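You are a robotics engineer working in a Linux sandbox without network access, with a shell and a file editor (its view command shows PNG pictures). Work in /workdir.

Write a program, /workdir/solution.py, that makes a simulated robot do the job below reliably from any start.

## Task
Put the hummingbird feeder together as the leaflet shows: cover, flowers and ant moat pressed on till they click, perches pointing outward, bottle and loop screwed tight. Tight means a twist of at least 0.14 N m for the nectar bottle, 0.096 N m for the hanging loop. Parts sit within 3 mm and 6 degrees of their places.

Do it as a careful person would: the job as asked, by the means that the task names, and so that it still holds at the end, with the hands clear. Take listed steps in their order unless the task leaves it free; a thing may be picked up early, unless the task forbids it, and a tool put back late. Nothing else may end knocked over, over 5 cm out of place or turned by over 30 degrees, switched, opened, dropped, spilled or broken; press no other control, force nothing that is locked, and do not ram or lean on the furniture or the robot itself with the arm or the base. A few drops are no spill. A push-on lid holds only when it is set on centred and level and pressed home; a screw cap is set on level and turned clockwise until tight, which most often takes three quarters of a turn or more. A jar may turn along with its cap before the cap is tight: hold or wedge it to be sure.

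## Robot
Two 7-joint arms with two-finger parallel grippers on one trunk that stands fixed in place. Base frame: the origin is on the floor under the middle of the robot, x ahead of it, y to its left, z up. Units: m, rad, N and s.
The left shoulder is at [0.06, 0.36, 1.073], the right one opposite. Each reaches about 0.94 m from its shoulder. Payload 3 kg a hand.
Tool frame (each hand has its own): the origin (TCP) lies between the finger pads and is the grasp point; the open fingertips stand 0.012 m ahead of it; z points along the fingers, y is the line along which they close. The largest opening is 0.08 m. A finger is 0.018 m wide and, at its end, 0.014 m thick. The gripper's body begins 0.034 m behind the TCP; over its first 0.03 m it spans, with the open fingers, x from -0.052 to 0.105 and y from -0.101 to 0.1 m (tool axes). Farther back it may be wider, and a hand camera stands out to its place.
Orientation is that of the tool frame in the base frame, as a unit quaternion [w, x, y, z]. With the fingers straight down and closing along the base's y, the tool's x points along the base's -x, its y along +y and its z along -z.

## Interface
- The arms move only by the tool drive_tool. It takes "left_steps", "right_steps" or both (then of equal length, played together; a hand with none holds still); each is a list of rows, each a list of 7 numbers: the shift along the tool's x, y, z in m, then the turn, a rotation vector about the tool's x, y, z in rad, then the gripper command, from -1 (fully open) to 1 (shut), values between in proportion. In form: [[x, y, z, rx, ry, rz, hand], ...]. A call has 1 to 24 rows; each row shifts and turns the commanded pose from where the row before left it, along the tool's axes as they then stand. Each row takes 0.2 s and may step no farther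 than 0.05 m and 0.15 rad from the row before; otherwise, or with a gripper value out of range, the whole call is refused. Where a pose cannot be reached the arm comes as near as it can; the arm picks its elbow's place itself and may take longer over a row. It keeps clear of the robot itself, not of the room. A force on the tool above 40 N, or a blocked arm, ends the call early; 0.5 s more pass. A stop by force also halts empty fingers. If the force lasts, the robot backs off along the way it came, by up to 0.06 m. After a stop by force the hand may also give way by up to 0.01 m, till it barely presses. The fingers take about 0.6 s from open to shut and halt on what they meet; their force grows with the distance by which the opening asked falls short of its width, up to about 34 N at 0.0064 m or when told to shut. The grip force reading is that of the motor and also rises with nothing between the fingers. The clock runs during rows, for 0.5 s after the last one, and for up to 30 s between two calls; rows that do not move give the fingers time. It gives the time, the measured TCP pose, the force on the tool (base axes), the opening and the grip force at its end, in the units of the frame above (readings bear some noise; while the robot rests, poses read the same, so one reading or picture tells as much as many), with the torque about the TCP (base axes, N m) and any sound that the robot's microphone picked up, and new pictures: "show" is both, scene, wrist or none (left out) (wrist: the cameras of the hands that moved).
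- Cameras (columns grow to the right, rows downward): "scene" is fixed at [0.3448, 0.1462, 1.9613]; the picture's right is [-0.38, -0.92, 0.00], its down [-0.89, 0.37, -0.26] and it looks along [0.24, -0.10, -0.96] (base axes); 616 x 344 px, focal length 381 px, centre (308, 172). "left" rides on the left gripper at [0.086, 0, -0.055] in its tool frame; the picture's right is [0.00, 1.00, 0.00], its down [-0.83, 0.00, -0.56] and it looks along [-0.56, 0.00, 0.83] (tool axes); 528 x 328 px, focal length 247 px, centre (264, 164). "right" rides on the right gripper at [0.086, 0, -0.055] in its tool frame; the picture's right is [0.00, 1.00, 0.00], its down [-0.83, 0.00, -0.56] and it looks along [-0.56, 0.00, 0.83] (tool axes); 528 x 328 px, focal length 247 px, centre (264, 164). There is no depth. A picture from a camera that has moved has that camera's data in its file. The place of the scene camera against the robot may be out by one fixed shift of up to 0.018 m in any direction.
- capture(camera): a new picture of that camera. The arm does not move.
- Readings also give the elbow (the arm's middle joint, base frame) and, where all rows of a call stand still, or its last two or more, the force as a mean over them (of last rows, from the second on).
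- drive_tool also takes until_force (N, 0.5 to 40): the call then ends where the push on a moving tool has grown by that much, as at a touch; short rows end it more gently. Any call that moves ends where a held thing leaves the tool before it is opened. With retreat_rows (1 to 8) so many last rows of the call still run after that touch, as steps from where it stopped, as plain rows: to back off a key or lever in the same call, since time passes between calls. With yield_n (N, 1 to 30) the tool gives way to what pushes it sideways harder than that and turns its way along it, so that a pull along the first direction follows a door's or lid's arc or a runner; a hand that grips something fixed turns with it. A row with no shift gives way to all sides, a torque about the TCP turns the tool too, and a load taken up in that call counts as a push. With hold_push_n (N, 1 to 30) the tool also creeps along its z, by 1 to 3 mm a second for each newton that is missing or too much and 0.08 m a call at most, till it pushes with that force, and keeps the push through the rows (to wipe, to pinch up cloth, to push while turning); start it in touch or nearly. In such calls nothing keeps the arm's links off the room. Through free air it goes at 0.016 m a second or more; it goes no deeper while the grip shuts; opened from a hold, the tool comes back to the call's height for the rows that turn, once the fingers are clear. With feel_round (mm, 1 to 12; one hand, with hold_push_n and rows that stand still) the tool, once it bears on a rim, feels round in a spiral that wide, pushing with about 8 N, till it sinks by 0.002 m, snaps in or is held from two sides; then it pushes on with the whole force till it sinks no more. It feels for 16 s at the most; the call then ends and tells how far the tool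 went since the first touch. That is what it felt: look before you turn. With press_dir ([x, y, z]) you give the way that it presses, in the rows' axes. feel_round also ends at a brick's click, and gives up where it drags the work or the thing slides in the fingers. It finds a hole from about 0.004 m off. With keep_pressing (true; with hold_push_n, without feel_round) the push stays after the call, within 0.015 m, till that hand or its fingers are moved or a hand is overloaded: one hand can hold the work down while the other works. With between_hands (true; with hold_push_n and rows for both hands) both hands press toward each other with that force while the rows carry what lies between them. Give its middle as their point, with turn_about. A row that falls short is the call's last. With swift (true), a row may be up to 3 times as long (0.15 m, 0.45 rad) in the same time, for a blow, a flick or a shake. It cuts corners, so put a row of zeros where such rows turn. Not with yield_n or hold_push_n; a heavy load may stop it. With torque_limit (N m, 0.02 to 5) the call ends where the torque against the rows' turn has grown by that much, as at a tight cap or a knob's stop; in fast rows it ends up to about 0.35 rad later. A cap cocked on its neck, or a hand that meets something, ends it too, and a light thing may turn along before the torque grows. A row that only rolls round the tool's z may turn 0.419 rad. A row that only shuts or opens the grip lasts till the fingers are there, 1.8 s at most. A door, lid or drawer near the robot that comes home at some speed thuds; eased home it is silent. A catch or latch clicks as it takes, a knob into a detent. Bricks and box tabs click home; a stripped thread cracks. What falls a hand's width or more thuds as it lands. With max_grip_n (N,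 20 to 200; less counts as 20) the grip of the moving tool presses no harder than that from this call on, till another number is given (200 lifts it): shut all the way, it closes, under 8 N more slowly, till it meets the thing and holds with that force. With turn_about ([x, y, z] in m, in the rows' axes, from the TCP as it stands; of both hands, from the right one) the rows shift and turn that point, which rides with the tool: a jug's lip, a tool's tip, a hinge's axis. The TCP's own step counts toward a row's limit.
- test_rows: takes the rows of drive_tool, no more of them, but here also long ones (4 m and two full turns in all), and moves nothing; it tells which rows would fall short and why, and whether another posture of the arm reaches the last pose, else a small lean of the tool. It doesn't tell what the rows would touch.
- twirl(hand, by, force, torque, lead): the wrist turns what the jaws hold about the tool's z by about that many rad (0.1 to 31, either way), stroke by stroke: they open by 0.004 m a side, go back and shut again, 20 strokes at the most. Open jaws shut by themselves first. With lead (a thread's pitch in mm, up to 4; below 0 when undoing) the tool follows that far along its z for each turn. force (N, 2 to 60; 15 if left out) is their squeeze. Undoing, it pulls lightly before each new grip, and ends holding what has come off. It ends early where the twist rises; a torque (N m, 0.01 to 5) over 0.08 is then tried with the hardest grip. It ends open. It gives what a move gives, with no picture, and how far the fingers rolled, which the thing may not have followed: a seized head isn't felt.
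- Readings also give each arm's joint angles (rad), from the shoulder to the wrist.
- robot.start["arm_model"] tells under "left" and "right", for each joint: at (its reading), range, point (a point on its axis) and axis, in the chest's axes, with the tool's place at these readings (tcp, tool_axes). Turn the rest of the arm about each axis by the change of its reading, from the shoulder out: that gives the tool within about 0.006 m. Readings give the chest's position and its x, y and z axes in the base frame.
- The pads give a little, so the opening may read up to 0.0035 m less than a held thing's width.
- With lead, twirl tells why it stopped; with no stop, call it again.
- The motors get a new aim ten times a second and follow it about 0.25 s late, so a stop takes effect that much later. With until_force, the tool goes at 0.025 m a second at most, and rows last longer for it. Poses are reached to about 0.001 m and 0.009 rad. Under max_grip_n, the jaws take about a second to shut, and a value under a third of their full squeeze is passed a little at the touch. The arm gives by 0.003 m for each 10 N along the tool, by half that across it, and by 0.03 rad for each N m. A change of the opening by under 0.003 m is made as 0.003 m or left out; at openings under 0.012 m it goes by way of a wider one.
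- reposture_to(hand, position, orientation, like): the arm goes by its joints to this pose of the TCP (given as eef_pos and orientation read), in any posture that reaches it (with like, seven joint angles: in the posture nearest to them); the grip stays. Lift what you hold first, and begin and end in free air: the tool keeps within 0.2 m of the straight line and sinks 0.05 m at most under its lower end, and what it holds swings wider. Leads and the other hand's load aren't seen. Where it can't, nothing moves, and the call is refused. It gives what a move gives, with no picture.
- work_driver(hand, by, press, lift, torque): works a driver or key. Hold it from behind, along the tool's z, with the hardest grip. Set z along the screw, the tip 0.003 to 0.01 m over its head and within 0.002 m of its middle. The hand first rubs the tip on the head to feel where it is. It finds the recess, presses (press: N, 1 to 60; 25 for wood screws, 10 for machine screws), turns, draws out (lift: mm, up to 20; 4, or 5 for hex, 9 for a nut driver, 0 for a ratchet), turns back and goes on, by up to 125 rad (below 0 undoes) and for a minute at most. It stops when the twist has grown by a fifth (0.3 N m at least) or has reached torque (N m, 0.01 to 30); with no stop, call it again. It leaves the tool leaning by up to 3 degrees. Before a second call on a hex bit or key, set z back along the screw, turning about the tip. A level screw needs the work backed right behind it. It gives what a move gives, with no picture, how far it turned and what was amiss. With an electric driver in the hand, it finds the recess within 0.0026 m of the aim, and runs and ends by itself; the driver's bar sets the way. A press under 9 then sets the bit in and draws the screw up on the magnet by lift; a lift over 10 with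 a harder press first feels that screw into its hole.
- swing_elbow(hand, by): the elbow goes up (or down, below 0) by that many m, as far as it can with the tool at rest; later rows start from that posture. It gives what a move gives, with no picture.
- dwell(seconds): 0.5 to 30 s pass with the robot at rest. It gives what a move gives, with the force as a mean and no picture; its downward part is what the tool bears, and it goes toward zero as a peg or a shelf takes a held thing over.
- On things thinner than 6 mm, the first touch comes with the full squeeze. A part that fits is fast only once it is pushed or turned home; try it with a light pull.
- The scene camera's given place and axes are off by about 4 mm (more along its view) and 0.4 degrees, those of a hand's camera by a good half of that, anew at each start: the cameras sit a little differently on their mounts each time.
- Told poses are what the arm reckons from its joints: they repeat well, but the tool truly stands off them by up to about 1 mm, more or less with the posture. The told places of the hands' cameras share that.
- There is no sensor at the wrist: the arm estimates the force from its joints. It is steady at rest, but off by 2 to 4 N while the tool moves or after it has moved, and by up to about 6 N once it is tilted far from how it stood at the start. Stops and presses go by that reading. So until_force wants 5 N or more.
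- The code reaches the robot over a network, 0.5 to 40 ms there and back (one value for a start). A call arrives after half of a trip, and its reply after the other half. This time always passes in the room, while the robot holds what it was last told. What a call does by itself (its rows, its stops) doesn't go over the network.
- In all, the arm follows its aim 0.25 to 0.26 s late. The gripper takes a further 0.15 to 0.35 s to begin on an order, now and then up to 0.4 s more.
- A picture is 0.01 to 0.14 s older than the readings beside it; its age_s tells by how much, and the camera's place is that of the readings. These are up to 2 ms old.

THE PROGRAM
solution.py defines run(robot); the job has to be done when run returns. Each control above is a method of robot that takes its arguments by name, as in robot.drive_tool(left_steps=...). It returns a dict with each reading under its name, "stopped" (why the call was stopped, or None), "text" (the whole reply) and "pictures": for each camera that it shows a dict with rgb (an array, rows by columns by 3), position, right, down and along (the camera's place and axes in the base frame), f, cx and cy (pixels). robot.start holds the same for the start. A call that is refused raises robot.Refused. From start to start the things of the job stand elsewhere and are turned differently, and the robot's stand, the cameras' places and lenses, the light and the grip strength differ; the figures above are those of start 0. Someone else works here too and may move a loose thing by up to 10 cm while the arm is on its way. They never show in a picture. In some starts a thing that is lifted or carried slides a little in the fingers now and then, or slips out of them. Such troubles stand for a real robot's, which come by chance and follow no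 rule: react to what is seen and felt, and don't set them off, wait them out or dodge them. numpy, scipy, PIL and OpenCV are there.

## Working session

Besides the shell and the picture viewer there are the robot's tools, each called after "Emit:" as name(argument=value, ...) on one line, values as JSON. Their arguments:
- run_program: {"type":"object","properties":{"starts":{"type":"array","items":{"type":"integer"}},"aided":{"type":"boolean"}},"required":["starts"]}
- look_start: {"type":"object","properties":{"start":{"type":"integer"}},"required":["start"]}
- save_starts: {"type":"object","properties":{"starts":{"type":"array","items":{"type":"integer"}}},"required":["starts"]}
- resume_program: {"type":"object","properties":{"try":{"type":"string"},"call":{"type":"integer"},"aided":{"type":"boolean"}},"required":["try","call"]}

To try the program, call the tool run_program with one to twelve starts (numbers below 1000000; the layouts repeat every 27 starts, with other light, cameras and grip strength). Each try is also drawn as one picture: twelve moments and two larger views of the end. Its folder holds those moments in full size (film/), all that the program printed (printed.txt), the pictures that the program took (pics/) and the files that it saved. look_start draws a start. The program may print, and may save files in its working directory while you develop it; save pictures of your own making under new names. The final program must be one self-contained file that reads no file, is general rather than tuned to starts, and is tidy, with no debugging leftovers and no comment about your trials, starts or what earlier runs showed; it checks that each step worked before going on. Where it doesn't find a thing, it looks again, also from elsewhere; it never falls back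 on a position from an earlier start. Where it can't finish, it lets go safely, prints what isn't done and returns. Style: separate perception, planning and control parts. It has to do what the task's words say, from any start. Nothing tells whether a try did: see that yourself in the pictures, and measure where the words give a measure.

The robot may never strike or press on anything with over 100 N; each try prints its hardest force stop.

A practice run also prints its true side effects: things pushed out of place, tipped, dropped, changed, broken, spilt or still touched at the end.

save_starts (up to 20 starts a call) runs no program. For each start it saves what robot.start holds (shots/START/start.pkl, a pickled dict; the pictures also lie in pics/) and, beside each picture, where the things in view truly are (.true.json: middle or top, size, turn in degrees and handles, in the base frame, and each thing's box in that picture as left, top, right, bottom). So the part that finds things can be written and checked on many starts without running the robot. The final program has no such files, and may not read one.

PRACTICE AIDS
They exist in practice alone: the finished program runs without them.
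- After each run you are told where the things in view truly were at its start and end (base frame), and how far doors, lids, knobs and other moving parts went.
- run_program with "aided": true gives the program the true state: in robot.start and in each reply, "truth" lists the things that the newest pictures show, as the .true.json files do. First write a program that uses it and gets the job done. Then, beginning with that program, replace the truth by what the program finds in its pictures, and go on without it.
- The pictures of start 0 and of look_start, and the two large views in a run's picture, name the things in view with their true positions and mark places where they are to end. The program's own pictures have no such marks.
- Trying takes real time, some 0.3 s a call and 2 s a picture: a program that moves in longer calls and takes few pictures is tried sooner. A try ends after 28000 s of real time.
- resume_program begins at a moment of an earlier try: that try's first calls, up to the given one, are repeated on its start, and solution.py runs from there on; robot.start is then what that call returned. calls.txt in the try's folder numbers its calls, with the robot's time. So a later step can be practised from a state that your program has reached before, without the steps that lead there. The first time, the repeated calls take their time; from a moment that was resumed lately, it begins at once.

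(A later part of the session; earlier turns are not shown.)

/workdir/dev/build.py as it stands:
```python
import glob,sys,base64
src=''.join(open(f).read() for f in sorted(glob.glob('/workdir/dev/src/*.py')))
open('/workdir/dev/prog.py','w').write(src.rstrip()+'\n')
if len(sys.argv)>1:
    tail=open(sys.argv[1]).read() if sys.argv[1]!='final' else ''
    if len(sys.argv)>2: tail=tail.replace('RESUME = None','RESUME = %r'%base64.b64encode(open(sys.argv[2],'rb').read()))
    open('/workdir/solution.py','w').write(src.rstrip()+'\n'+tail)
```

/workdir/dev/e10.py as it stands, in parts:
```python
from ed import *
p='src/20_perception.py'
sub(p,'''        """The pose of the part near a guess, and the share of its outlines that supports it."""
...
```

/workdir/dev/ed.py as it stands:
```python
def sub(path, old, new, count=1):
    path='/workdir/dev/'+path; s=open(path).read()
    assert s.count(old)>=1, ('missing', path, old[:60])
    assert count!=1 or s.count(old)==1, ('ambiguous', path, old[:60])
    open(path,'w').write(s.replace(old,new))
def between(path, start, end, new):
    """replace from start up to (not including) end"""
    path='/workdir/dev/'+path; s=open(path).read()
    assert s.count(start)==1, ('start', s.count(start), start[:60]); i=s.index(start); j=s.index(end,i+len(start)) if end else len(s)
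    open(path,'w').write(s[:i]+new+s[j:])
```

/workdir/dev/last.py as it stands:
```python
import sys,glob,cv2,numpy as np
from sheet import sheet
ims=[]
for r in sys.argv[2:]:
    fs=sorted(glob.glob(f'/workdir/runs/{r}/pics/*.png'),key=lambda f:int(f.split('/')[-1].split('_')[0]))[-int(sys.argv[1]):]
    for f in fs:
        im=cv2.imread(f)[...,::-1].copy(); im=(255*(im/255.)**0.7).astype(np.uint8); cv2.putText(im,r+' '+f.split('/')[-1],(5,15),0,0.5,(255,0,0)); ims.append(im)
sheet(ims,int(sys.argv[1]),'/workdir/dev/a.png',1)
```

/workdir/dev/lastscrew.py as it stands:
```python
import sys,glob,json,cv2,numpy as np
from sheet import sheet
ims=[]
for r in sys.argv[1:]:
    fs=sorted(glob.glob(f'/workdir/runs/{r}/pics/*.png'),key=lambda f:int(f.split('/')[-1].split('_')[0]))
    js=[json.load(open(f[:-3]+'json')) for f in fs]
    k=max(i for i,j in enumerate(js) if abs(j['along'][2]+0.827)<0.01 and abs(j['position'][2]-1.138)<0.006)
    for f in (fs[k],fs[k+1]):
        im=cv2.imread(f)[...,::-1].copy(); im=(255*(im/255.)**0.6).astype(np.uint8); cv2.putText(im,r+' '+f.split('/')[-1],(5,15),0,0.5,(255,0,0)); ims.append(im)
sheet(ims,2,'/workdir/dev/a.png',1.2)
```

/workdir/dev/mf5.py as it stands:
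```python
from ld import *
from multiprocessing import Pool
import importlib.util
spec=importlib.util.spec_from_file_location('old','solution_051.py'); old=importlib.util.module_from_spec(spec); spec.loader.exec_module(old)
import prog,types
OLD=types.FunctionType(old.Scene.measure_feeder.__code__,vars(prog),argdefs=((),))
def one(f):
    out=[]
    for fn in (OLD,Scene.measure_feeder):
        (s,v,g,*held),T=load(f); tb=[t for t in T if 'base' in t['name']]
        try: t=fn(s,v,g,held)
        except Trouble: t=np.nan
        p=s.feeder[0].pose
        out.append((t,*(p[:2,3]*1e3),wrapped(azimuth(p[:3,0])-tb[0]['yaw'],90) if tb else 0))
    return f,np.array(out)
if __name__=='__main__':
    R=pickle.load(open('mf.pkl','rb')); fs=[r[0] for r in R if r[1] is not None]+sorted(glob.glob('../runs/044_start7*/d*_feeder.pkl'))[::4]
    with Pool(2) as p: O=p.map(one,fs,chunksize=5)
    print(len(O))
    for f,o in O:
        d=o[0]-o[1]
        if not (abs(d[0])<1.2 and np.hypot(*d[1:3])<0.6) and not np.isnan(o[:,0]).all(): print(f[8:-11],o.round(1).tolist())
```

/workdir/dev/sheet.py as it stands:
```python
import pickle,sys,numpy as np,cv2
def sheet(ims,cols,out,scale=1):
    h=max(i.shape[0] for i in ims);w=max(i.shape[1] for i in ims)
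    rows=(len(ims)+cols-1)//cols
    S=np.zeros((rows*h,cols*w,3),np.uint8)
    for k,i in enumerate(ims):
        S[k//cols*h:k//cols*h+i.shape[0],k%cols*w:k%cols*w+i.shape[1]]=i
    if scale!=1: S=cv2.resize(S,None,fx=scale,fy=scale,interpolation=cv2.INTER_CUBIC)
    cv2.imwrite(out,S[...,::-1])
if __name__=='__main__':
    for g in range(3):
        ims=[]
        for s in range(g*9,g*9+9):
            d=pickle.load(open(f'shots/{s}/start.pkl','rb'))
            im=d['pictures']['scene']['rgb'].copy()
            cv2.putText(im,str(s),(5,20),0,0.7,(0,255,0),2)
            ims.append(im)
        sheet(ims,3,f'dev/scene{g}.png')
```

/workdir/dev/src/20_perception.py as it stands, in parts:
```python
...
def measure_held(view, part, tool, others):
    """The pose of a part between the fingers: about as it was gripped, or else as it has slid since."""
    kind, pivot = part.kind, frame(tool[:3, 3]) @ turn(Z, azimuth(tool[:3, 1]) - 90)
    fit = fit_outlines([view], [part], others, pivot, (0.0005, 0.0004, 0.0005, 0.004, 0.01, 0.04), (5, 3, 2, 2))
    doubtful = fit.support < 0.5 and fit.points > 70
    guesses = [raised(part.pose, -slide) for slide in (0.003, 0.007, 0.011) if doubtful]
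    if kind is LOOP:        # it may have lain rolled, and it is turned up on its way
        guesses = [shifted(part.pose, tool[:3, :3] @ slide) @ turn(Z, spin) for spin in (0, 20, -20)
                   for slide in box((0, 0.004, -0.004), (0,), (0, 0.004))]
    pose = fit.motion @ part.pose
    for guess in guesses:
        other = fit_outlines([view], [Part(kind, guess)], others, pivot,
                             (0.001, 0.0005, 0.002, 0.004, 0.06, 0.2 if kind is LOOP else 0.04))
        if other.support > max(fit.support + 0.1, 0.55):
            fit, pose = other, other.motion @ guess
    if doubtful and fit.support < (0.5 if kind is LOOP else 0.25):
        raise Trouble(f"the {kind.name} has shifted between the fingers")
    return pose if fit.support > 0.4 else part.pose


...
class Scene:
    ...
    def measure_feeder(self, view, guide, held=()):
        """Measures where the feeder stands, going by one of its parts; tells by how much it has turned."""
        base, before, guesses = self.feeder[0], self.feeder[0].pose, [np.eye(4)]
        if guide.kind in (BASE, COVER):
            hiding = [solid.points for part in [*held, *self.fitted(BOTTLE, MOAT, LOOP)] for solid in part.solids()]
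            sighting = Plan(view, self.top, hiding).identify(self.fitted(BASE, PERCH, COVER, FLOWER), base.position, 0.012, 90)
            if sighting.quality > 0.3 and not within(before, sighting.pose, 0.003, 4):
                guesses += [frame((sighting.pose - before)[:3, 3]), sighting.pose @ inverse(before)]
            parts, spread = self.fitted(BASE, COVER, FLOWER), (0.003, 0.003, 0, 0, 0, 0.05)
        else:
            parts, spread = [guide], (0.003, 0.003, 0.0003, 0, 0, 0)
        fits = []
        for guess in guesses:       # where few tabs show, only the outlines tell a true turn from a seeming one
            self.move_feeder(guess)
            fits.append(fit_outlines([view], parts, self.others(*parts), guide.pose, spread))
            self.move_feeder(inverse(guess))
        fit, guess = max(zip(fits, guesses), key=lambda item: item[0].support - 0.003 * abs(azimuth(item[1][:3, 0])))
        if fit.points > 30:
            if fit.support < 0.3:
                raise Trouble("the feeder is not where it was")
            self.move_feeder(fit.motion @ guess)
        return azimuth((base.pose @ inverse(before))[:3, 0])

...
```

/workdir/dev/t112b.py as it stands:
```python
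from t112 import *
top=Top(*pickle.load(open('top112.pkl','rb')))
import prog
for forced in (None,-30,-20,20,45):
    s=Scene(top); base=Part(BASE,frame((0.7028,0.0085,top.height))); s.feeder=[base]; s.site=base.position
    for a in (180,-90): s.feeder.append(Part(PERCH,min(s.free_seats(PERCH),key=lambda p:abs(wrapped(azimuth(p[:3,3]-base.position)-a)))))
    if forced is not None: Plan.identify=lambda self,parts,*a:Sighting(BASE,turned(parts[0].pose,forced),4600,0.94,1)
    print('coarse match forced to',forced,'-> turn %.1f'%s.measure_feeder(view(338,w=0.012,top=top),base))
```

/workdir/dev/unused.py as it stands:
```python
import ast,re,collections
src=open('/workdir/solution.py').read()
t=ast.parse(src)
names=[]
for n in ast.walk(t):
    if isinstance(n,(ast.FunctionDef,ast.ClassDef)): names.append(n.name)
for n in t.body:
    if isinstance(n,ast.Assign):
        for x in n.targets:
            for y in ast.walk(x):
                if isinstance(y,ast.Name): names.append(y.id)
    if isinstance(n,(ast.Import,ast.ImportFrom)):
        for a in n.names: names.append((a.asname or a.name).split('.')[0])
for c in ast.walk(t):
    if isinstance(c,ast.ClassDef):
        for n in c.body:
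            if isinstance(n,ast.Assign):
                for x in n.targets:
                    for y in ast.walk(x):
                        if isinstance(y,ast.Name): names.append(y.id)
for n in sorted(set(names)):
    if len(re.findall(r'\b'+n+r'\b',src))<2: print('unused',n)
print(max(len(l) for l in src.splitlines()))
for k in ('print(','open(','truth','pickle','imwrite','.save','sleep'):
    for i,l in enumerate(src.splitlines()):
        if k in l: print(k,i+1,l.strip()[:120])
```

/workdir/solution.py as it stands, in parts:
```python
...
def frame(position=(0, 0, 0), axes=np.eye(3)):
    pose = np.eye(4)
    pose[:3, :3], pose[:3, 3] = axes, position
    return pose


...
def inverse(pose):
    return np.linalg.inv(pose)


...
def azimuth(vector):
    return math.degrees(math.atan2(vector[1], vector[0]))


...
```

```bash
cd /workdir/dev; python - <<'E'
from ed import sub
sub('src/20_perception.py','''                guesses += [frame((sighting.pose - before)[:3, 3]), sighting.pose @ inverse(before)]
''','''                guesses = [sighting.pose @ inverse(before)]
                if abs(azimuth(guesses[0][:3, 0])) > 6:     # where few tabs show, the turn may be a seeming one
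                    guesses.append(frame((sighting.pose - before)[:3, 3]))
''')
sub('src/20_perception.py','''        for guess in guesses:       # where few tabs show, only the outlines tell a true turn from a seeming one
''','''        for guess in guesses:
''')
E
python build.py final; OMP_NUM_THREADS=1 python mf5.py; OMP_NUM_THREADS=1 python t112b.py; python unused.py; diff solution_051.py ../solution.py; cp ../solution.py solution_054.py; cp -r src src_bak12
```

```text
325
042_start4/d0173 [[-45.1, 701.1, 20.5, 45.0], [0.1, 701.1, 20.5, 0.2]]
coarse match forced to None -> turn 0.2
coarse match forced to -30 -> turn 0.3
coarse match forced to -20 -> turn 0.3
coarse match forced to 20 -> turn 0.3
coarse match forced to 45 -> turn 0.3
unused run
133
print( 2116 print(f"Setback: {trouble}. Looking again.")
print( 2487 print(f"Giving up: {trouble}. Not done: {undone or 'the last check of the perches'}.")
print( 2491 print(f"The hands are not clear: {further}.")
print( 2494 print("Not done: a perch does not point straight out." if crooked else "The feeder is put together.")
226,227c226,227
< # part, when it has surely found its way, and when it has slid on. From there it is left, or pressed till it
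< # clicks, or screwed down by a depth in so many turns under a press.
---
> # part, when it has surely found its way, and when it has slid on. From there it is left, or pushed with up to a
> # press till it clicks, or screwed down by a depth in so many turns under a press.
230,231c230,231
<           COVER: Joint(BASE, 0.008, 0.005, 0.002, clicks=True),
<           FLOWER: Joint(COVER, 0.0075, 0.0045, 0.0015, clicks=True),
---
>           COVER: Joint(BASE, 0.008, 0.005, 0.002, clicks=True, press=34),
>           FLOWER: Joint(COVER, 0.0075, 0.0045, 0.0015, clicks=True, press=21),
233c233
<           MOAT: Joint(BOTTLE, 0.0105, 0.006, 0.0013, clicks=True),
---
>           MOAT: Joint(BOTTLE, 0.0105, 0.006, 0.0013, clicks=True, press=34),
1154c1154
<         base, before = self.feeder[0], self.feeder[0].pose
---
>         base, before, guesses = self.feeder[0], self.feeder[0].pose, [np.eye(4)]
1158d1157
<             motion = sighting.pose @ inverse(before)
1160c1159,1161
<                 self.move_feeder(motion)
---
>                 guesses = [sighting.pose @ inverse(before)]
>                 if abs(azimuth(guesses[0][:3, 0])) > 6:     # where few tabs show, the turn may be a seeming one
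>                     guesses.append(frame((sighting.pose - before)[:3, 3]))
1164c1165,1170
<         fit = fit_outlines([view], parts, self.others(*parts), guide.pose, spread)
---
>         fits = []
>         for guess in guesses:
>             self.move_feeder(guess)
>             fits.append(fit_outlines([view], parts, self.others(*parts), guide.pose, spread))
>             self.move_feeder(inverse(guess))
>         fit, guess = max(zip(fits, guesses), key=lambda item: item[0].support - 0.003 * abs(azimuth(item[1][:3, 0])))
1167d1172
<                 self.move_feeder(before @ inverse(base.pose))
1169c1174
<             self.move_feeder(fit.motion)
---
>             self.move_feeder(fit.motion @ guess)
2376c2381
<             if not arm.clicked:
---
>             if force <= joint.press and not arm.clicked:
```

Emit:
run_program(starts=[124,125,126,127,128,129,130,131,132,133,134,139], aided=false)

```text
start 124: the program ran to its end; ended at 1173 s after 648 calls; force stops 0; side effects: none; picture: runs/054_start124/film.png
truly, at the start (base frame, m): feeder base middle [0.746, -0.28, 0.898], turned -90.0 degrees; feeder perch middle [0.762, -0.159, 0.893], turned -59.0 degrees; feeder perch middle [0.733, 0.189, 0.893], turned 157.0 degrees; feeder perch middle [0.6, 0.175, 0.893], turned -90.0 degrees; feeder perch middle [0.708, 0.25, 0.893], turned 73.0 degrees; feeder cover middle [0.622, -0.061, 0.898], turned 25.0 degrees; feeder flower middle [0.649, 0.106, 0.892], turned -131.0 degrees; feeder flower middle [0.593, 0.085, 0.892], turned -104.0 degrees; feeder flower middle [0.604, 0.323, 0.892], turned 158.0 degrees; feeder flower middle [0.594, 0.258, 0.892], turned -157.0 degrees; nectar bottle middle [0.812, -0.483, 0.913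], turned 86.0 degrees; ant moat middle [0.888, -0.337, 0.902], turned -75.0 degrees; hanging loop middle [0.596, -0.519, 0.893], turned -131.0 degrees; feeder leaflet middle [0.87, 0.11, 1.018], turned -90.0 degrees; ribbon drawer middle [0.708, 0.103, 0.754], slid to 0.0 (shut 0.0, open 0.28)
truly, at the end (base frame, m): feeder base middle [0.668, -0.053, 0.898], turned 120.0 degrees; feeder perch middle [0.711, -0.126, 0.899], turned -58.0 degrees; feeder perch middle [0.741, -0.009, 0.899], turned 32.0 degrees; feeder perch middle [0.626, 0.02, 0.899], turned 120.0 degrees; feeder perch middle [0.595, -0.096, 0.899], turned -148.0 degrees; feeder cover middle [0.668, -0.053, 0.92], turned -59.0 degrees; feeder flower middle [0.644, -0.013, 0.923], turned 102.0 degrees; feeder flower middle [0.708, -0.029, 0.923], turned -114.0 degrees; feeder flower middle [0.628, -0.077, 0.923], turned 174.0 degrees; feeder flower middle [0.692, -0.092, 0.923], turned 104.0 degrees; nectar bottle middle [0.668, -0.053, 0.976], turned -134.0 degrees; ant moat middle [0.668, -0.053, 1.042], turned -51.0 degrees; hanging loop middle [0.668, -0.053, 1.071], turned 142.0 degrees
truly, parts that move: ribbon drawer slides from 0 (shut) to 280 (open) mm: 0 at the start, 0 to 0 on the way, 0 at the end; gift tag drawer slides from 0 (shut) to 280 (open) mm: 0 at the start, 0 to 0 on the way, 0 at the end; streamer drawer slides from 0 (shut) to 280 (open) mm: 0 at the start, 0 to 0 on the way, 0 at the end; balloon drawer slides from 0 (shut) to 280 (open) mm: 0 at the start, 0 to 0 on the way, 0 at the end
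The feeder is put together.

start 125: the program ran to its end; ended at 1535 s after 853 calls; force stops 0; side effects: none; picture: runs/054_start125/film.png
truly, at the start (base frame, m): feeder base middle [0.735, -0.367, 0.898], turned -106.0 degrees; feeder perch middle [0.665, -0.206, 0.893], turned -94.0 degrees; feeder perch middle [0.712, 0.138, 0.893], turned -57.0 degrees; feeder perch middle [0.655, 0.259, 0.893], turned -6.0 degrees; feeder perch middle [0.65, 0.318, 0.893], turned -4.0 degrees; feeder cover middle [0.717, -0.072, 0.898], turned -65.0 degrees; feeder flower middle [0.649, 0.08, 0.892], turned -101.0 degrees; feeder flower middle [0.692, 0.202, 0.892], turned -62.0 degrees; feeder flower middle [0.759, 0.246, 0.892], turned 49.0 degrees; feeder flower middle [0.785, 0.052, 0.892], turned -43.0 degrees; nectar bottle middle [0.783, -0.552, 0.913], turned -100.0 degrees; ant moat middle [0.658, -0.53, 0.902], turned 111.0 degrees; hanging loop middle [0.939, -0.185, 0.893], turned 16.0 degrees; feeder leaflet middle [0.922, 0.092, 1.018], turned -90.0 degrees; ribbon drawer middle [0.758, 0.103, 0.754], slid to 0.0 (shut 0.0, open 0.28)
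truly, at the end (base frame, m): feeder base middle [0.735, -0.388, 0.898], turned -143.0 degrees; feeder perch middle [0.668, -0.439, 0.899], turned -142.0 degrees; feeder perch middle [0.685, -0.321, 0.899], turned 127.0 degrees; feeder perch middle [0.803, -0.337, 0.899], turned 35.0 degrees; feeder perch middle [0.787, -0.455, 0.899], turned -51.0 degrees; feeder cover middle [0.735, -0.388, 0.92], turned -143.0 degrees; feeder flower middle [0.698, -0.416, 0.923], turned 108.0 degrees; feeder flower middle [0.707, -0.351, 0.923], turned -34.0 degrees; feeder flower middle [0.763, -0.425, 0.923], turned -180.0 degrees; feeder flower middle [0.772, -0.36, 0.923], turned -31.0 degrees; nectar bottle middle [0.735, -0.388, 0.976], turned -155.0 degrees; ant moat middle [0.735, -0.388, 1.042], turned 107.0 degrees; hanging loop middle [0.735, -0.388, 1.071], turned -49.0 degrees
truly, parts that move: ribbon drawer slides from 0 (shut) to 280 (open) mm: 0 at the start, 0 to 0 on the way, 0 at the end; gift tag drawer slides from 0 (shut) to 280 (open) mm: 0 at the start, 0 to 0 on the way, 0 at the end; streamer drawer slides from 0 (shut) to 280 (open) mm: 0 at the start, 0 to 0 on the way, 0 at the end; balloon drawer slides from 0 (shut) to 280 (open) mm: 0 at the start, 0 to 0 on the way, 0 at the end; candle drawer slides from 0 (shut) to 280 (open) mm: 0 at the start, 0 to 0 on the way, 0 at the end
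Setback: the right arm falls short of its goal. Looking again.
Setback: the perch is not where it was. Looking again.
The feeder is put together.

start 126: the program ran to its end; ended at 1090 s after 622 calls; force stops 0; side effects: none; picture: runs/054_start126/film.png
truly, at the start (base frame, m): feeder base middle [0.704, -0.275, 0.898], turned 3.0 degrees; feeder perch middle [0.742, -0.099, 0.893], turned -105.0 degrees; feeder perch middle [0.597, 0.125, 0.893], turned -7.0 degrees; feeder perch middle [0.515, 0.095, 0.893], turned 107.0 degrees; feeder perch middle [0.597, 0.32, 0.893], turned -67.0 degrees; feeder cover middle [0.571, -0.025, 0.898], turned -70.0 degrees; feeder flower middle [0.574, -0.255, 0.892], turned 79.0 degrees; feeder flower middle [0.52, 0.166, 0.892], turned -92.0 degrees; feeder flower middle [0.513, 0.282, 0.892], turned -67.0 degrees; feeder flower middle [0.509, 0.35, 0.892], turned 169.0 degrees; nectar bottle middle [0.796, -0.445, 0.913], turned -56.0 degrees; ant moat middle [0.554, -0.388, 0.902], turned -96.0 degrees; hanging loop middle [0.641, -0.45, 0.893], turned 164.0 degrees; feeder leaflet middle [0.77, 0.16, 1.018], turned -90.0 degrees; gift tag drawer middle [0.608, -0.293, 0.754], slid to 0.0 (shut 0.0, open 0.28)
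truly, at the end (base frame, m): feeder base middle [0.553, -0.098, 0.898], turned -25.0 degrees; feeder perch middle [0.517, -0.175, 0.899], turned -114.0 degrees; feeder perch middle [0.476, -0.063, 0.899], turned 155.0 degrees; feeder perch middle [0.588, -0.021, 0.899], turned 65.0 degrees; feeder perch middle [0.63, -0.134, 0.899], turned -25.0 degrees; feeder cover middle [0.553, -0.098, 0.92], turned -114.0 degrees; feeder flower middle [0.534, -0.141, 0.923], turned 135.0 degrees; feeder flower middle [0.572, -0.056, 0.923], turned -4.0 degrees; feeder flower middle [0.51, -0.079, 0.923], turned -75.0 degrees; feeder flower middle [0.595, -0.117, 0.923], turned 65.0 degrees; nectar bottle middle [0.553, -0.098, 0.976], turned -101.0 degrees; ant moat middle [0.553, -0.098, 1.042], turned -24.0 degrees; hanging loop middle [0.553, -0.098, 1.071], turned -152.0 degrees
truly, parts that move: gift tag drawer slides from 0 (shut) to 280 (open) mm: 0 at the start, 0 to 0 on the way, 0 at the end; ribbon drawer slides from 0 (shut) to 280 (open) mm: 0 at the start, 0 to 0 on the way, 0 at the end; streamer drawer slides from 0 (shut) to 280 (open) mm: 0 at the start, 0 to 0 on the way, 0 at the end; balloon drawer slides from 0 (shut) to 280 (open) mm: 0 at the start, 0 to 0 on the way, 0 at the end
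The feeder is put together.

start 127: the program ran to its end; ended at 1545 s after 852 calls; force stops 0; side effects: none; picture: runs/054_start127/film.png
truly, at the start (base frame, m): feeder base middle [0.556, -0.359, 0.898], turned -28.0 degrees; feeder perch middle [0.617, -0.047, 0.893], turned 168.0 degrees; feeder perch middle [0.58, 0.056, 0.893], turned 155.0 degrees; feeder perch middle [0.556, 0.161, 0.893], turned 36.0 degrees; feeder perch middle [0.623, 0.19, 0.893], turned -86.0 degrees; feeder cover middle [0.58, -0.154, 0.898], turned 85.0 degrees; feeder flower middle [0.507, -0.022, 0.892], turned -65.0 degrees; feeder flower middle [0.517, 0.088, 0.892], turned -177.0 degrees; feeder flower middle [0.57, 0.268, 0.892], turned -130.0 degrees; feeder flower middle [0.618, 0.11, 0.892], turned -174.0 degrees; nectar bottle middle [0.807, -0.389, 0.913], turned -46.0 degrees; ant moat middle [0.775, -0.565, 0.902], turned 35.0 degrees; hanging loop middle [0.757, -0.283, 0.893], turned 100.0 degrees; feeder leaflet middle [0.77, 0.06, 1.018], turned -90.0 degrees; gift tag drawer middle [0.608, -0.393, 0.754], slid to 0.0 (shut 0.0, open 0.28)
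truly, at the end (base frame, m): feeder base middle [0.599, -0.521, 0.898], turned -20.0 degrees; feeder perch middle [0.57, -0.601, 0.899], turned -108.0 degrees; feeder perch middle [0.627, -0.441, 0.899], turned 71.0 degrees; feeder perch middle [0.519, -0.493, 0.899], turned 162.0 degrees; feeder perch middle [0.678, -0.549, 0.899], turned -19.0 degrees; feeder cover middle [0.599, -0.521, 0.92], turned 71.0 degrees; feeder flower middle [0.584, -0.565, 0.923], turned 1.0 degrees; feeder flower middle [0.614, -0.477, 0.923], turned 71.0 degrees; feeder flower middle [0.555, -0.506, 0.923], turned -1.0 degrees; feeder flower middle [0.643, -0.536, 0.923], turned 144.0 degrees; nectar bottle middle [0.599, -0.521, 0.976], turned 13.0 degrees; ant moat middle [0.599, -0.521, 1.042], turned -143.0 degrees; hanging loop middle [0.599, -0.521, 1.071], turned -40.0 degrees
truly, parts that move: gift tag drawer slides from 0 (shut) to 280 (open) mm: 0 at the start, 0 to 0 on the way, 0 at the end; ribbon drawer slides from 0 (shut) to 280 (open) mm: 0 at the start, 0 to 0 on the way, 0 at the end; streamer drawer slides from 0 (shut) to 280 (open) mm: 0 at the start, 0 to 0 on the way, 0 at the end; balloon drawer slides from 0 (shut) to 280 (open) mm: 0 at the start, 0 to 0 on the way, 0 at the end
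Setback: a part has slipped out of the right hand. Looking again.
Setback: a part has slipped out of the right hand. Looking again.
The feeder is put together.

start 128: the program ran to its end; ended at 1402 s after 770 calls; force stops 0; side effects: none; picture: runs/054_start128/film.png
truly, at the start (base frame, m): feeder base middle [0.843, -0.372, 0.898], turned 95.0 degrees; feeder perch middle [0.613, -0.017, 0.893], turned -137.0 degrees; feeder perch middle [0.708, -0.274, 0.893], turned -148.0 degrees; feeder perch middle [0.711, 0.124, 0.893], turned 163.0 degrees; feeder perch middle [0.602, 0.184, 0.893], turned -163.0 degrees; feeder cover middle [0.629, -0.153, 0.898], turned -163.0 degrees; feeder flower middle [0.687, 0.187, 0.892], turned 80.0 degrees; feeder flower middle [0.68, -0.026, 0.892], turned -101.0 degrees; feeder flower middle [0.601, 0.111, 0.892], turned 17.0 degrees; feeder flower middle [0.739, 0.211, 0.892], turned -162.0 degrees; nectar bottle middle [0.672, -0.47, 0.913], turned 28.0 degrees; ant moat middle [0.81, -0.536, 0.902], turned -8.0 degrees; hanging loop middle [0.704, -0.379, 0.893], turned 99.0 degrees; feeder leaflet middle [0.87, 0.06, 1.018], turned -90.0 degrees; ribbon drawer middle [0.708, 0.053, 0.754], slid to 0.0 (shut 0.0, open 0.28); gift tag drawer middle [0.708, -0.393, 0.754], slid to 0.0 (shut 0.0, open 0.28)
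truly, at the end (base frame, m): feeder base middle [0.658, -0.019, 0.898], turned 31.0 degrees; feeder perch middle [0.701, -0.092, 0.899], turned -60.0 degrees; feeder perch middle [0.585, -0.062, 0.899], turned -149.0 degrees; feeder perch middle [0.615, 0.054, 0.899], turned 121.0 degrees; feeder perch middle [0.73, 0.024, 0.899], turned 32.0 degrees; feeder cover middle [0.658, -0.019, 0.92], turned 119.0 degrees; feeder flower middle [0.681, -0.059, 0.923], turned 27.0 degrees; feeder flower middle [0.617, -0.041, 0.923], turned -137.0 degrees; feeder flower middle [0.699, 0.004, 0.923], turned 30.0 degrees; feeder flower middle [0.635, 0.022, 0.923], turned -42.0 degrees; nectar bottle middle [0.658, -0.019, 0.976], turned -134.0 degrees; ant moat middle [0.658, -0.019, 1.042], turned -18.0 degrees; hanging loop middle [0.658, -0.019, 1.071], turned 128.0 degrees
truly, parts that move: ribbon drawer slides from 0 (shut) to 280 (open) mm: 0 at the start, 0 to 0 on the way, 0 at the end; gift tag drawer slides from 0 (shut) to 280 (open) mm: 0 at the start, 0 to 0 on the way, 0 at the end; balloon drawer slides from 0 (shut) to 280 (open) mm: 0 at the start, 0 to 0 on the way, 0 at the end; streamer drawer slides from 0 (shut) to 280 (open) mm: 0 at the start, 0 to 0 on the way, 0 at the end
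Setback: a part has slipped out of the right hand. Looking again.
The feeder is put together.

start 129: the program ran to its end; ended at 1197 s after 646 calls; force stops 0; side effects: none; picture: runs/054_start129/film.png
truly, at the start (base frame, m): feeder base middle [0.652, -0.281, 0.898], turned 74.0 degrees; feeder perch middle [0.683, 0.114, 0.893], turned -114.0 degrees; feeder perch middle [0.64, 0.185, 0.893], turned 165.0 degrees; feeder perch middle [0.624, 0.252, 0.893], turned 178.0 degrees; feeder perch middle [0.594, 0.35, 0.893], turned 91.0 degrees; feeder cover middle [0.597, -0.003, 0.898], turned -79.0 degrees; feeder flower middle [0.579, 0.12, 0.892], turned 4.0 degrees; feeder flower middle [0.583, 0.18, 0.892], turned -71.0 degrees; feeder flower middle [0.681, 0.299, 0.892], turned 49.0 degrees; feeder flower middle [0.549, 0.29, 0.892], turned 27.0 degrees; nectar bottle middle [0.856, -0.44, 0.913], turned 137.0 degrees; ant moat middle [0.73, -0.472, 0.902], turned 119.0 degrees; hanging loop middle [0.791, -0.323, 0.893], turned -132.0 degrees; feeder leaflet middle [0.82, 0.16, 1.018], turned -90.0 degrees; ribbon drawer middle [0.658, 0.153, 0.754], slid to 0.0 (shut 0.0, open 0.28)
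truly, at the end (base frame, m): feeder base middle [0.603, -0.066, 0.898], turned 150.0 degrees; feeder perch middle [0.561, -0.14, 0.899], turned -120.0 degrees; feeder perch middle [0.529, -0.024, 0.899], turned 151.0 degrees; feeder perch middle [0.676, -0.108, 0.899], turned -31.0 degrees; feeder cover middle [0.603, -0.066, 0.92], turned -29.0 degrees; feeder flower middle [0.625, -0.025, 0.923], turned 8.0 degrees; feeder flower middle [0.562, -0.043, 0.923], turned 80.0 degrees; feeder flower middle [0.643, -0.089, 0.923], turned 6.0 degrees; feeder flower middle [0.58, -0.106, 0.923], turned 79.0 degrees; nectar bottle middle [0.603, -0.066, 0.976], turned -92.0 degrees; ant moat middle [0.603, -0.066, 1.042], turned -174.0 degrees
truly, parts that move: ribbon drawer slides from 0 (shut) to 280 (open) mm: 0 at the start, 0 to 0 on the way, 0 at the end; gift tag drawer slides from 0 (shut) to 280 (open) mm: 0 at the start, 0 to 0 on the way, 0 at the end; streamer drawer slides from 0 (shut) to 280 (open) mm: 0 at the start, 0 to 0 on the way, 0 at the end; balloon drawer slides from 0 (shut) to 280 (open) mm: 0 at the start, 0 to 0 on the way, 0 at the end
The feeder is put together.

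start 130: the program ran to its end; ended at 1173 s after 649 calls; force stops 0; side effects: none; picture: runs/054_start130/film.png
truly, at the start (base frame, m): feeder base middle [0.593, -0.169, 0.898], turned 113.0 degrees; feeder perch middle [0.777, -0.063, 0.893], turned 5.0 degrees; feeder perch middle [0.662, 0.196, 0.893], turned -73.0 degrees; feeder perch middle [0.626, 0.347, 0.893], turned 173.0 degrees; feeder perch middle [0.543, 0.381, 0.893], turned 2.0 degrees; feeder cover middle [0.621, 0.073, 0.898], turned -69.0 degrees; feeder flower middle [0.589, 0.234, 0.892], turned -80.0 degrees; feeder flower middle [0.634, 0.456, 0.892], turned -89.0 degrees; feeder flower middle [0.546, 0.465, 0.892], turned 152.0 degrees; feeder flower middle [0.64, 0.278, 0.892], turned -127.0 degrees; nectar bottle middle [0.835, -0.197, 0.913], turned -141.0 degrees; ant moat middle [0.707, -0.352, 0.902], turned -106.0 degrees; hanging loop middle [0.615, -0.34, 0.893], turned -168.0 degrees; feeder leaflet middle [0.819, 0.24, 1.018], turned -91.0 degrees; ribbon drawer middle [0.658, 0.253, 0.754], slid to 0.0 (shut 0.0, open 0.28); gift tag drawer middle [0.658, -0.193, 0.754], slid to 0.0 (shut 0.0, open 0.28)
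truly, at the end (base frame, m): feeder base middle [0.625, -0.058, 0.898], turned -24.0 degrees; feeder perch middle [0.592, -0.135, 0.899], turned -113.0 degrees; feeder perch middle [0.703, -0.091, 0.899], turned -23.0 degrees; feeder perch middle [0.659, 0.02, 0.899], turned 66.0 degrees; feeder perch middle [0.547, -0.024, 0.899], turned 158.0 degrees; feeder cover middle [0.625, -0.058, 0.92], turned -113.0 degrees; feeder flower middle [0.643, -0.015, 0.923], turned -4.0 degrees; feeder flower middle [0.582, -0.039, 0.923], turned -148.0 degrees; feeder flower middle [0.668, -0.076, 0.923], turned 66.0 degrees; feeder flower middle [0.607, -0.1, 0.923], turned 138.0 degrees; nectar bottle middle [0.625, -0.058, 0.976], turned -108.0 degrees; ant moat middle [0.625, -0.058, 1.042], turned -26.0 degrees; hanging loop middle [0.625, -0.058, 1.071], turned -167.0 degrees
truly, parts that move: ribbon drawer slides from 0 (shut) to 280 (open) mm: 0 at the start, 0 to 0 on the way, 0 at the end; gift tag drawer slides from 0 (shut) to 280 (open) mm: 0 at the start, 0 to 0 on the way, 0 at the end; balloon drawer slides from 0 (shut) to 280 (open) mm: 0 at the start, 0 to 0 on the way, 0 at the end; streamer drawer slides from 0 (shut) to 280 (open) mm: 0 at the start, 0 to 0 on the way, 0 at the end
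The feeder is put together.

start 131: the program ran to its end; ended at 1265 s after 693 calls; force stops 0; side effects: none; picture: runs/054_start131/film.png
truly, at the start (base frame, m): feeder base middle [0.795, -0.27, 0.898], turned 134.0 degrees; feeder perch middle [0.804, -0.098, 0.893], turned 71.0 degrees; feeder perch middle [0.638, 0.154, 0.893], turned -168.0 degrees; feeder perch middle [0.544, 0.306, 0.893], turned 160.0 degrees; feeder perch middle [0.644, 0.26, 0.893], turned -89.0 degrees; feeder cover middle [0.619, -0.05, 0.898], turned -67.0 degrees; feeder flower middle [0.667, 0.097, 0.892], turned -69.0 degrees; feeder flower middle [0.584, 0.079, 0.892], turned -65.0 degrees; feeder flower middle [0.565, 0.194, 0.892], turned -15.0 degrees; feeder flower middle [0.663, 0.346, 0.892], turned -36.0 degrees; nectar bottle middle [0.623, -0.421, 0.913], turned 103.0 degrees; ant moat middle [0.76, -0.468, 0.902], turned 143.0 degrees; hanging loop middle [0.594, -0.266, 0.893], turned -4.0 degrees; feeder leaflet middle [0.82, 0.16, 1.018], turned -90.0 degrees
truly, at the end (base frame, m): feeder base middle [0.618, -0.06, 0.898], turned -118.0 degrees; feeder perch middle [0.694, -0.098, 0.899], turned -25.0 degrees; feeder perch middle [0.657, 0.015, 0.899], turned 62.0 degrees; feeder perch middle [0.543, -0.021, 0.899], turned 154.0 degrees; feeder perch middle [0.58, -0.135, 0.899], turned -116.0 degrees; feeder cover middle [0.618, -0.06, 0.92], turned -27.0 degrees; feeder flower middle [0.577, -0.038, 0.923], turned 84.0 degrees; feeder flower middle [0.66, -0.081, 0.923], turned 10.0 degrees; feeder flower middle [0.64, -0.018, 0.923], turned 11.0 degrees; feeder flower middle [0.597, -0.101, 0.923], turned -135.0 degrees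; nectar bottle middle [0.618, -0.06, 0.976], turned -117.0 degrees; ant moat middle [0.618, -0.06, 1.042], turned 3.0 degrees; hanging loop middle [0.618, -0.06, 1.071], turned -178.0 degrees
truly, parts that move: gift tag drawer slides from 0 (shut) to 280 (open) mm: 0 at the start, 0 to 0 on the way, 0 at the end; streamer drawer slides from 0 (shut) to 280 (open) mm: 0 at the start, 0 to 0 on the way, 0 at the end; ribbon drawer slides from 0 (shut) to 280 (open) mm: 0 at the start, 0 to 0 on the way, 0 at the end; balloon drawer slides from 0 (shut) to 280 (open) mm: 0 at the start, 0 to 0 on the way, 0 at the end
Setback: a part has slipped out of the right hand. Looking again.
The feeder is put together.

start 132: the program ran to its end; ended at 1270 s after 680 calls; force stops 0; side effects: none; picture: runs/054_start132/film.png
truly, at the start (base frame, m): feeder base middle [0.581, -0.203, 0.898], turned 78.0 degrees; feeder perch middle [0.669, 0.098, 0.893], turned 74.0 degrees; feeder perch middle [0.721, -0.094, 0.893], turned -111.0 degrees; feeder perch middle [0.626, 0.164, 0.893], turned 141.0 degrees; feeder perch middle [0.576, 0.254, 0.893], turned -75.0 degrees; feeder cover middle [0.596, -0.013, 0.898], turned -2.0 degrees; feeder flower middle [0.59, 0.084, 0.892], turned 2.0 degrees; feeder flower middle [0.689, 0.324, 0.892], turned -11.0 degrees; feeder flower middle [0.554, 0.137, 0.892], turned 163.0 degrees; feeder flower middle [0.611, 0.34, 0.892], turned 128.0 degrees; nectar bottle middle [0.73, -0.4, 0.913], turned 160.0 degrees; ant moat middle [0.73, -0.262, 0.902], turned -50.0 degrees; hanging loop middle [0.563, -0.387, 0.893], turned -3.0 degrees; feeder leaflet middle [0.82, 0.16, 1.018], turned -90.0 degrees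; ribbon drawer middle [0.658, 0.153, 0.754], slid to 0.0 (shut 0.0, open 0.28); gift tag drawer middle [0.658, -0.293, 0.754], slid to 0.0 (shut 0.0, open 0.28)
truly, at the end (base frame, m): feeder base middle [0.595, -0.075, 0.898], turned 154.0 degrees; feeder perch middle [0.559, -0.151, 0.899], turned -114.0 degrees; feeder perch middle [0.519, -0.039, 0.899], turned 156.0 degrees; feeder perch middle [0.632, 0.001, 0.899], turned 64.0 degrees; feeder perch middle [0.671, -0.112, 0.899], turned -28.0 degrees; feeder cover middle [0.595, -0.075, 0.92], turned 66.0 degrees; feeder flower middle [0.553, -0.056, 0.923], turned 170.0 degrees; feeder flower middle [0.576, -0.118, 0.923], turned -133.0 degrees; feeder flower middle [0.615, -0.033, 0.923], turned 155.0 degrees; feeder flower middle [0.638, -0.094, 0.923], turned -136.0 degrees; nectar bottle middle [0.595, -0.075, 0.976], turned -98.0 degrees; ant moat middle [0.595, -0.075, 1.042], turned 80.0 degrees; hanging loop middle [0.595, -0.075, 1.071], turned -158.0 degrees
truly, parts that move: ribbon drawer slides from 0 (shut) to 280 (open) mm: 0 at the start, 0 to 0 on the way, 0 at the end; gift tag drawer slides from 0 (shut) to 280 (open) mm: 0 at the start, 0 to 0 on the way, 0 at the end; streamer drawer slides from 0 (shut) to 280 (open) mm: 0 at the start, 0 to 0 on the way, 0 at the end; balloon drawer slides from 0 (shut) to 280 (open) mm: 0 at the start, 0 to 0 on the way, 0 at the end
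Setback: a part has slipped out of the right hand. Looking again.
The feeder is put together.

start 133: the program ran to its end; ended at 1210 s after 658 calls; force stops 0; side effects: none; picture: runs/054_start133/film.png
truly, at the start (base frame, m): feeder base middle [0.835, -0.104, 0.898], turned -87.0 degrees; feeder perch middle [0.74, 0.238, 0.893], turned -177.0 degrees; feeder perch middle [0.658, 0.224, 0.893], turned 75.0 degrees; feeder perch middle [0.629, 0.31, 0.893], turned 101.0 degrees; feeder perch middle [0.712, 0.402, 0.893], turned -97.0 degrees; feeder cover middle [0.636, 0.061, 0.898], turned -36.0 degrees; feeder flower middle [0.61, -0.104, 0.892], turned -75.0 degrees; feeder flower middle [0.596, 0.211, 0.892], turned -158.0 degrees; feeder flower middle [0.645, 0.369, 0.892], turned -167.0 degrees; feeder flower middle [0.642, 0.433, 0.892], turned -26.0 degrees; nectar bottle middle [0.817, -0.282, 0.913], turned -24.0 degrees; ant moat middle [0.655, -0.175, 0.902], turned 105.0 degrees; hanging loop middle [0.654, -0.304, 0.893], turned 144.0 degrees; gift tag drawer middle [0.708, -0.193, 0.754], slid to 0.0 (shut 0.0, open 0.28); feeder leaflet middle [0.87, 0.26, 1.018], turned -90.0 degrees
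truly, at the end (base frame, m): feeder base middle [0.667, 0.025, 0.898], turned -35.0 degrees; feeder perch middle [0.715, 0.095, 0.899], turned 56.0 degrees; feeder perch middle [0.597, 0.074, 0.899], turned 146.0 degrees; feeder perch middle [0.736, -0.023, 0.899], turned -36.0 degrees; feeder perch middle [0.618, -0.044, 0.899], turned -125.0 degrees; feeder cover middle [0.667, 0.025, 0.92], turned 55.0 degrees; feeder flower middle [0.705, -0.001, 0.923], turned 76.0 degrees; feeder flower middle [0.628, 0.052, 0.923], turned 1.0 degrees; feeder flower middle [0.64, -0.013, 0.923], turned 142.0 degrees; feeder flower middle [0.693, 0.064, 0.923], turned 3.0 degrees; nectar bottle middle [0.667, 0.025, 0.976], turned -110.0 degrees; ant moat middle [0.667, 0.025, 1.042], turned -155.0 degrees; hanging loop middle [0.667, 0.025, 1.071], turned 173.0 degrees
truly, parts that move: gift tag drawer slides from 0 (shut) to 280 (open) mm: 0 at the start, 0 to 0 on the way, 0 at the end; ribbon drawer slides from 0 (shut) to 280 (open) mm: 0 at the start, 0 to 0 on the way, 0 at the end; streamer drawer slides from 0 (shut) to 280 (open) mm: 0 at the start, 0 to 0 on the way, 0 at the end; balloon drawer slides from 0 (shut) to 280 (open) mm: 0 at the start, 0 to 0 on the way, 0 at the end
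The feeder is put together.

start 134: the program ran to its end; ended at 1342 s after 727 calls; force stops 0; side effects: none; picture: runs/054_start134/film.png
truly, at the start (base frame, m): feeder base middle [0.728, -0.193, 0.898], turned -89.0 degrees; feeder perch middle [0.868, -0.112, 0.893], turned -100.0 degrees; feeder perch middle [0.626, 0.163, 0.893], turned -160.0 degrees; feeder perch middle [0.736, 0.206, 0.893], turned -168.0 degrees; feeder perch middle [0.663, 0.24, 0.893], turned -110.0 degrees; feeder cover middle [0.667, 0.054, 0.898], turned -96.0 degrees; feeder flower middle [0.697, -0.071, 0.892], turned -72.0 degrees; feeder flower middle [0.609, -0.05, 0.892], turned -153.0 degrees; feeder flower middle [0.6, 0.343, 0.892], turned 135.0 degrees; feeder flower middle [0.591, 0.277, 0.892], turned 167.0 degrees; nectar bottle middle [0.878, -0.349, 0.913], turned -32.0 degrees; ant moat middle [0.691, -0.44, 0.902], turned 4.0 degrees; hanging loop middle [0.751, -0.372, 0.893], turned 102.0 degrees; feeder leaflet middle [0.871, 0.164, 1.018], turned -90.0 degrees; ribbon drawer middle [0.708, 0.153, 0.754], slid to 0.0 (shut 0.0, open 0.28); gift tag drawer middle [0.708, -0.293, 0.754], slid to 0.0 (shut 0.0, open 0.28)
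truly, at the end (base frame, m): feeder base middle [0.659, 0.086, 0.898], turned 138.0 degrees; feeder perch middle [0.603, 0.023, 0.899], turned -131.0 degrees; feeder perch middle [0.722, 0.031, 0.899], turned -40.0 degrees; feeder perch middle [0.596, 0.143, 0.899], turned 139.0 degrees; feeder cover middle [0.659, 0.086, 0.92], turned -41.0 degrees; feeder flower middle [0.624, 0.117, 0.923], turned 122.0 degrees; feeder flower middle [0.629, 0.051, 0.923], turned -166.0 degrees; feeder flower middle [0.694, 0.056, 0.923], turned 47.0 degrees; feeder flower middle [0.69, 0.121, 0.923], turned -167.0 degrees; nectar bottle middle [0.659, 0.086, 0.976], turned -101.0 degrees
truly, parts that move: ribbon drawer slides from 0 (shut) to 280 (open) mm: 0 at the start, 0 to 0 on the way, 0 at the end; gift tag drawer slides from 0 (shut) to 280 (open) mm: 0 at the start, 0 to 0 on the way, 0 at the end; streamer drawer slides from 0 (shut) to 280 (open) mm: 0 at the start, 0 to 0 on the way, 0 at the end; balloon drawer slides from 0 (shut) to 280 (open) mm: 0 at the start, 0 to 0 on the way, 0 at the end
Setback: a part has slipped out of the right hand. Looking again.
The feeder is put together.

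start 139: the program ran to its end; ended at 1278 s after 704 calls; force stops 0; side effects: none; picture: runs/054_start139/film.png
truly, at the start (base frame, m): feeder base middle [0.947, -0.181, 0.898], turned -153.0 degrees; feeder perch middle [0.762, 0.234, 0.893], turned -45.0 degrees; feeder perch middle [0.766, 0.424, 0.893], turned 102.0 degrees; feeder perch middle [0.748, 0.357, 0.893], turned -11.0 degrees; feeder perch middle [0.659, 0.435, 0.893], turned -70.0 degrees; feeder cover middle [0.715, 0.07, 0.898], turned -64.0 degrees; feeder flower middle [0.645, 0.195, 0.892], turned 130.0 degrees; feeder flower middle [0.702, 0.188, 0.892], turned -121.0 degrees; feeder flower middle [0.671, 0.275, 0.892], turned 170.0 degrees; feeder flower middle [0.657, 0.321, 0.892], turned 88.0 degrees; nectar bottle middle [0.837, -0.369, 0.913], turned 170.0 degrees; ant moat middle [0.707, -0.133, 0.902], turned -5.0 degrees; hanging loop middle [0.798, -0.116, 0.893], turned -90.0 degrees; feeder leaflet middle [0.92, 0.26, 1.018], turned -90.0 degrees
truly, at the end (base frame, m): feeder base middle [0.708, -0.011, 0.898], turned 142.0 degrees; feeder perch middle [0.775, -0.063, 0.899], turned -37.0 degrees; feeder perch middle [0.759, 0.056, 0.899], turned 54.0 degrees; feeder perch middle [0.656, -0.078, 0.899], turned -126.0 degrees; feeder perch middle [0.642, 0.041, 0.899], turned 140.0 degrees; feeder cover middle [0.708, -0.011, 0.92], turned 53.0 degrees; feeder flower middle [0.736, 0.026, 0.923], turned 16.0 degrees; feeder flower middle [0.745, -0.039, 0.923], turned -52.0 degrees; feeder flower middle [0.671, 0.017, 0.923], turned -129.0 degrees; feeder flower middle [0.68, -0.048, 0.923], turned 88.0 degrees; nectar bottle middle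 [0.708, -0.011, 0.976], turned -102.0 degrees; ant moat middle [0.708, -0.011, 1.042], turned 47.0 degrees; hanging loop middle [0.708, -0.011, 1.071], turned 156.0 degrees
truly, parts that move: ribbon drawer slides from 0 (shut) to 280 (open) mm: 0 at the start, 0 to 0 on the way, 0 at the end; gift tag drawer slides from 0 (shut) to 280 (open) mm: 0 at the start, 0 to 0 on the way, 0 at the end; streamer drawer slides from 0 (shut) to 280 (open) mm: 0 at the start, 0 to 0 on the way, 0 at the end; balloon drawer slides from 0 (shut) to 280 (open) mm: 0 at the start, 0 to 0 on the way, 0 at the end
Setback: a part has slipped out of the right hand. Looking again.
Setback: a part has slipped out of the right hand. Looking again.
The feeder is put together.
```

```bash
cd /workdir/dev; cmp ../solution.py solution_054.py && cmp ../solution.py ../runs/054_start139/solution.py && echo same; python last.py 4 054_start129 054_start134 && python - <<'E'
import cv2
a=cv2.imread('/workdir/dev/a.png'); cv2.imwrite('/workdir/dev/b.png',cv2.resize(a,None,fx=0.8,fy=0.8,interpolation=cv2.INTER_AREA))
E
python lastscrew.py 054_start129 054_start134 054_start133
```

```text
same
```

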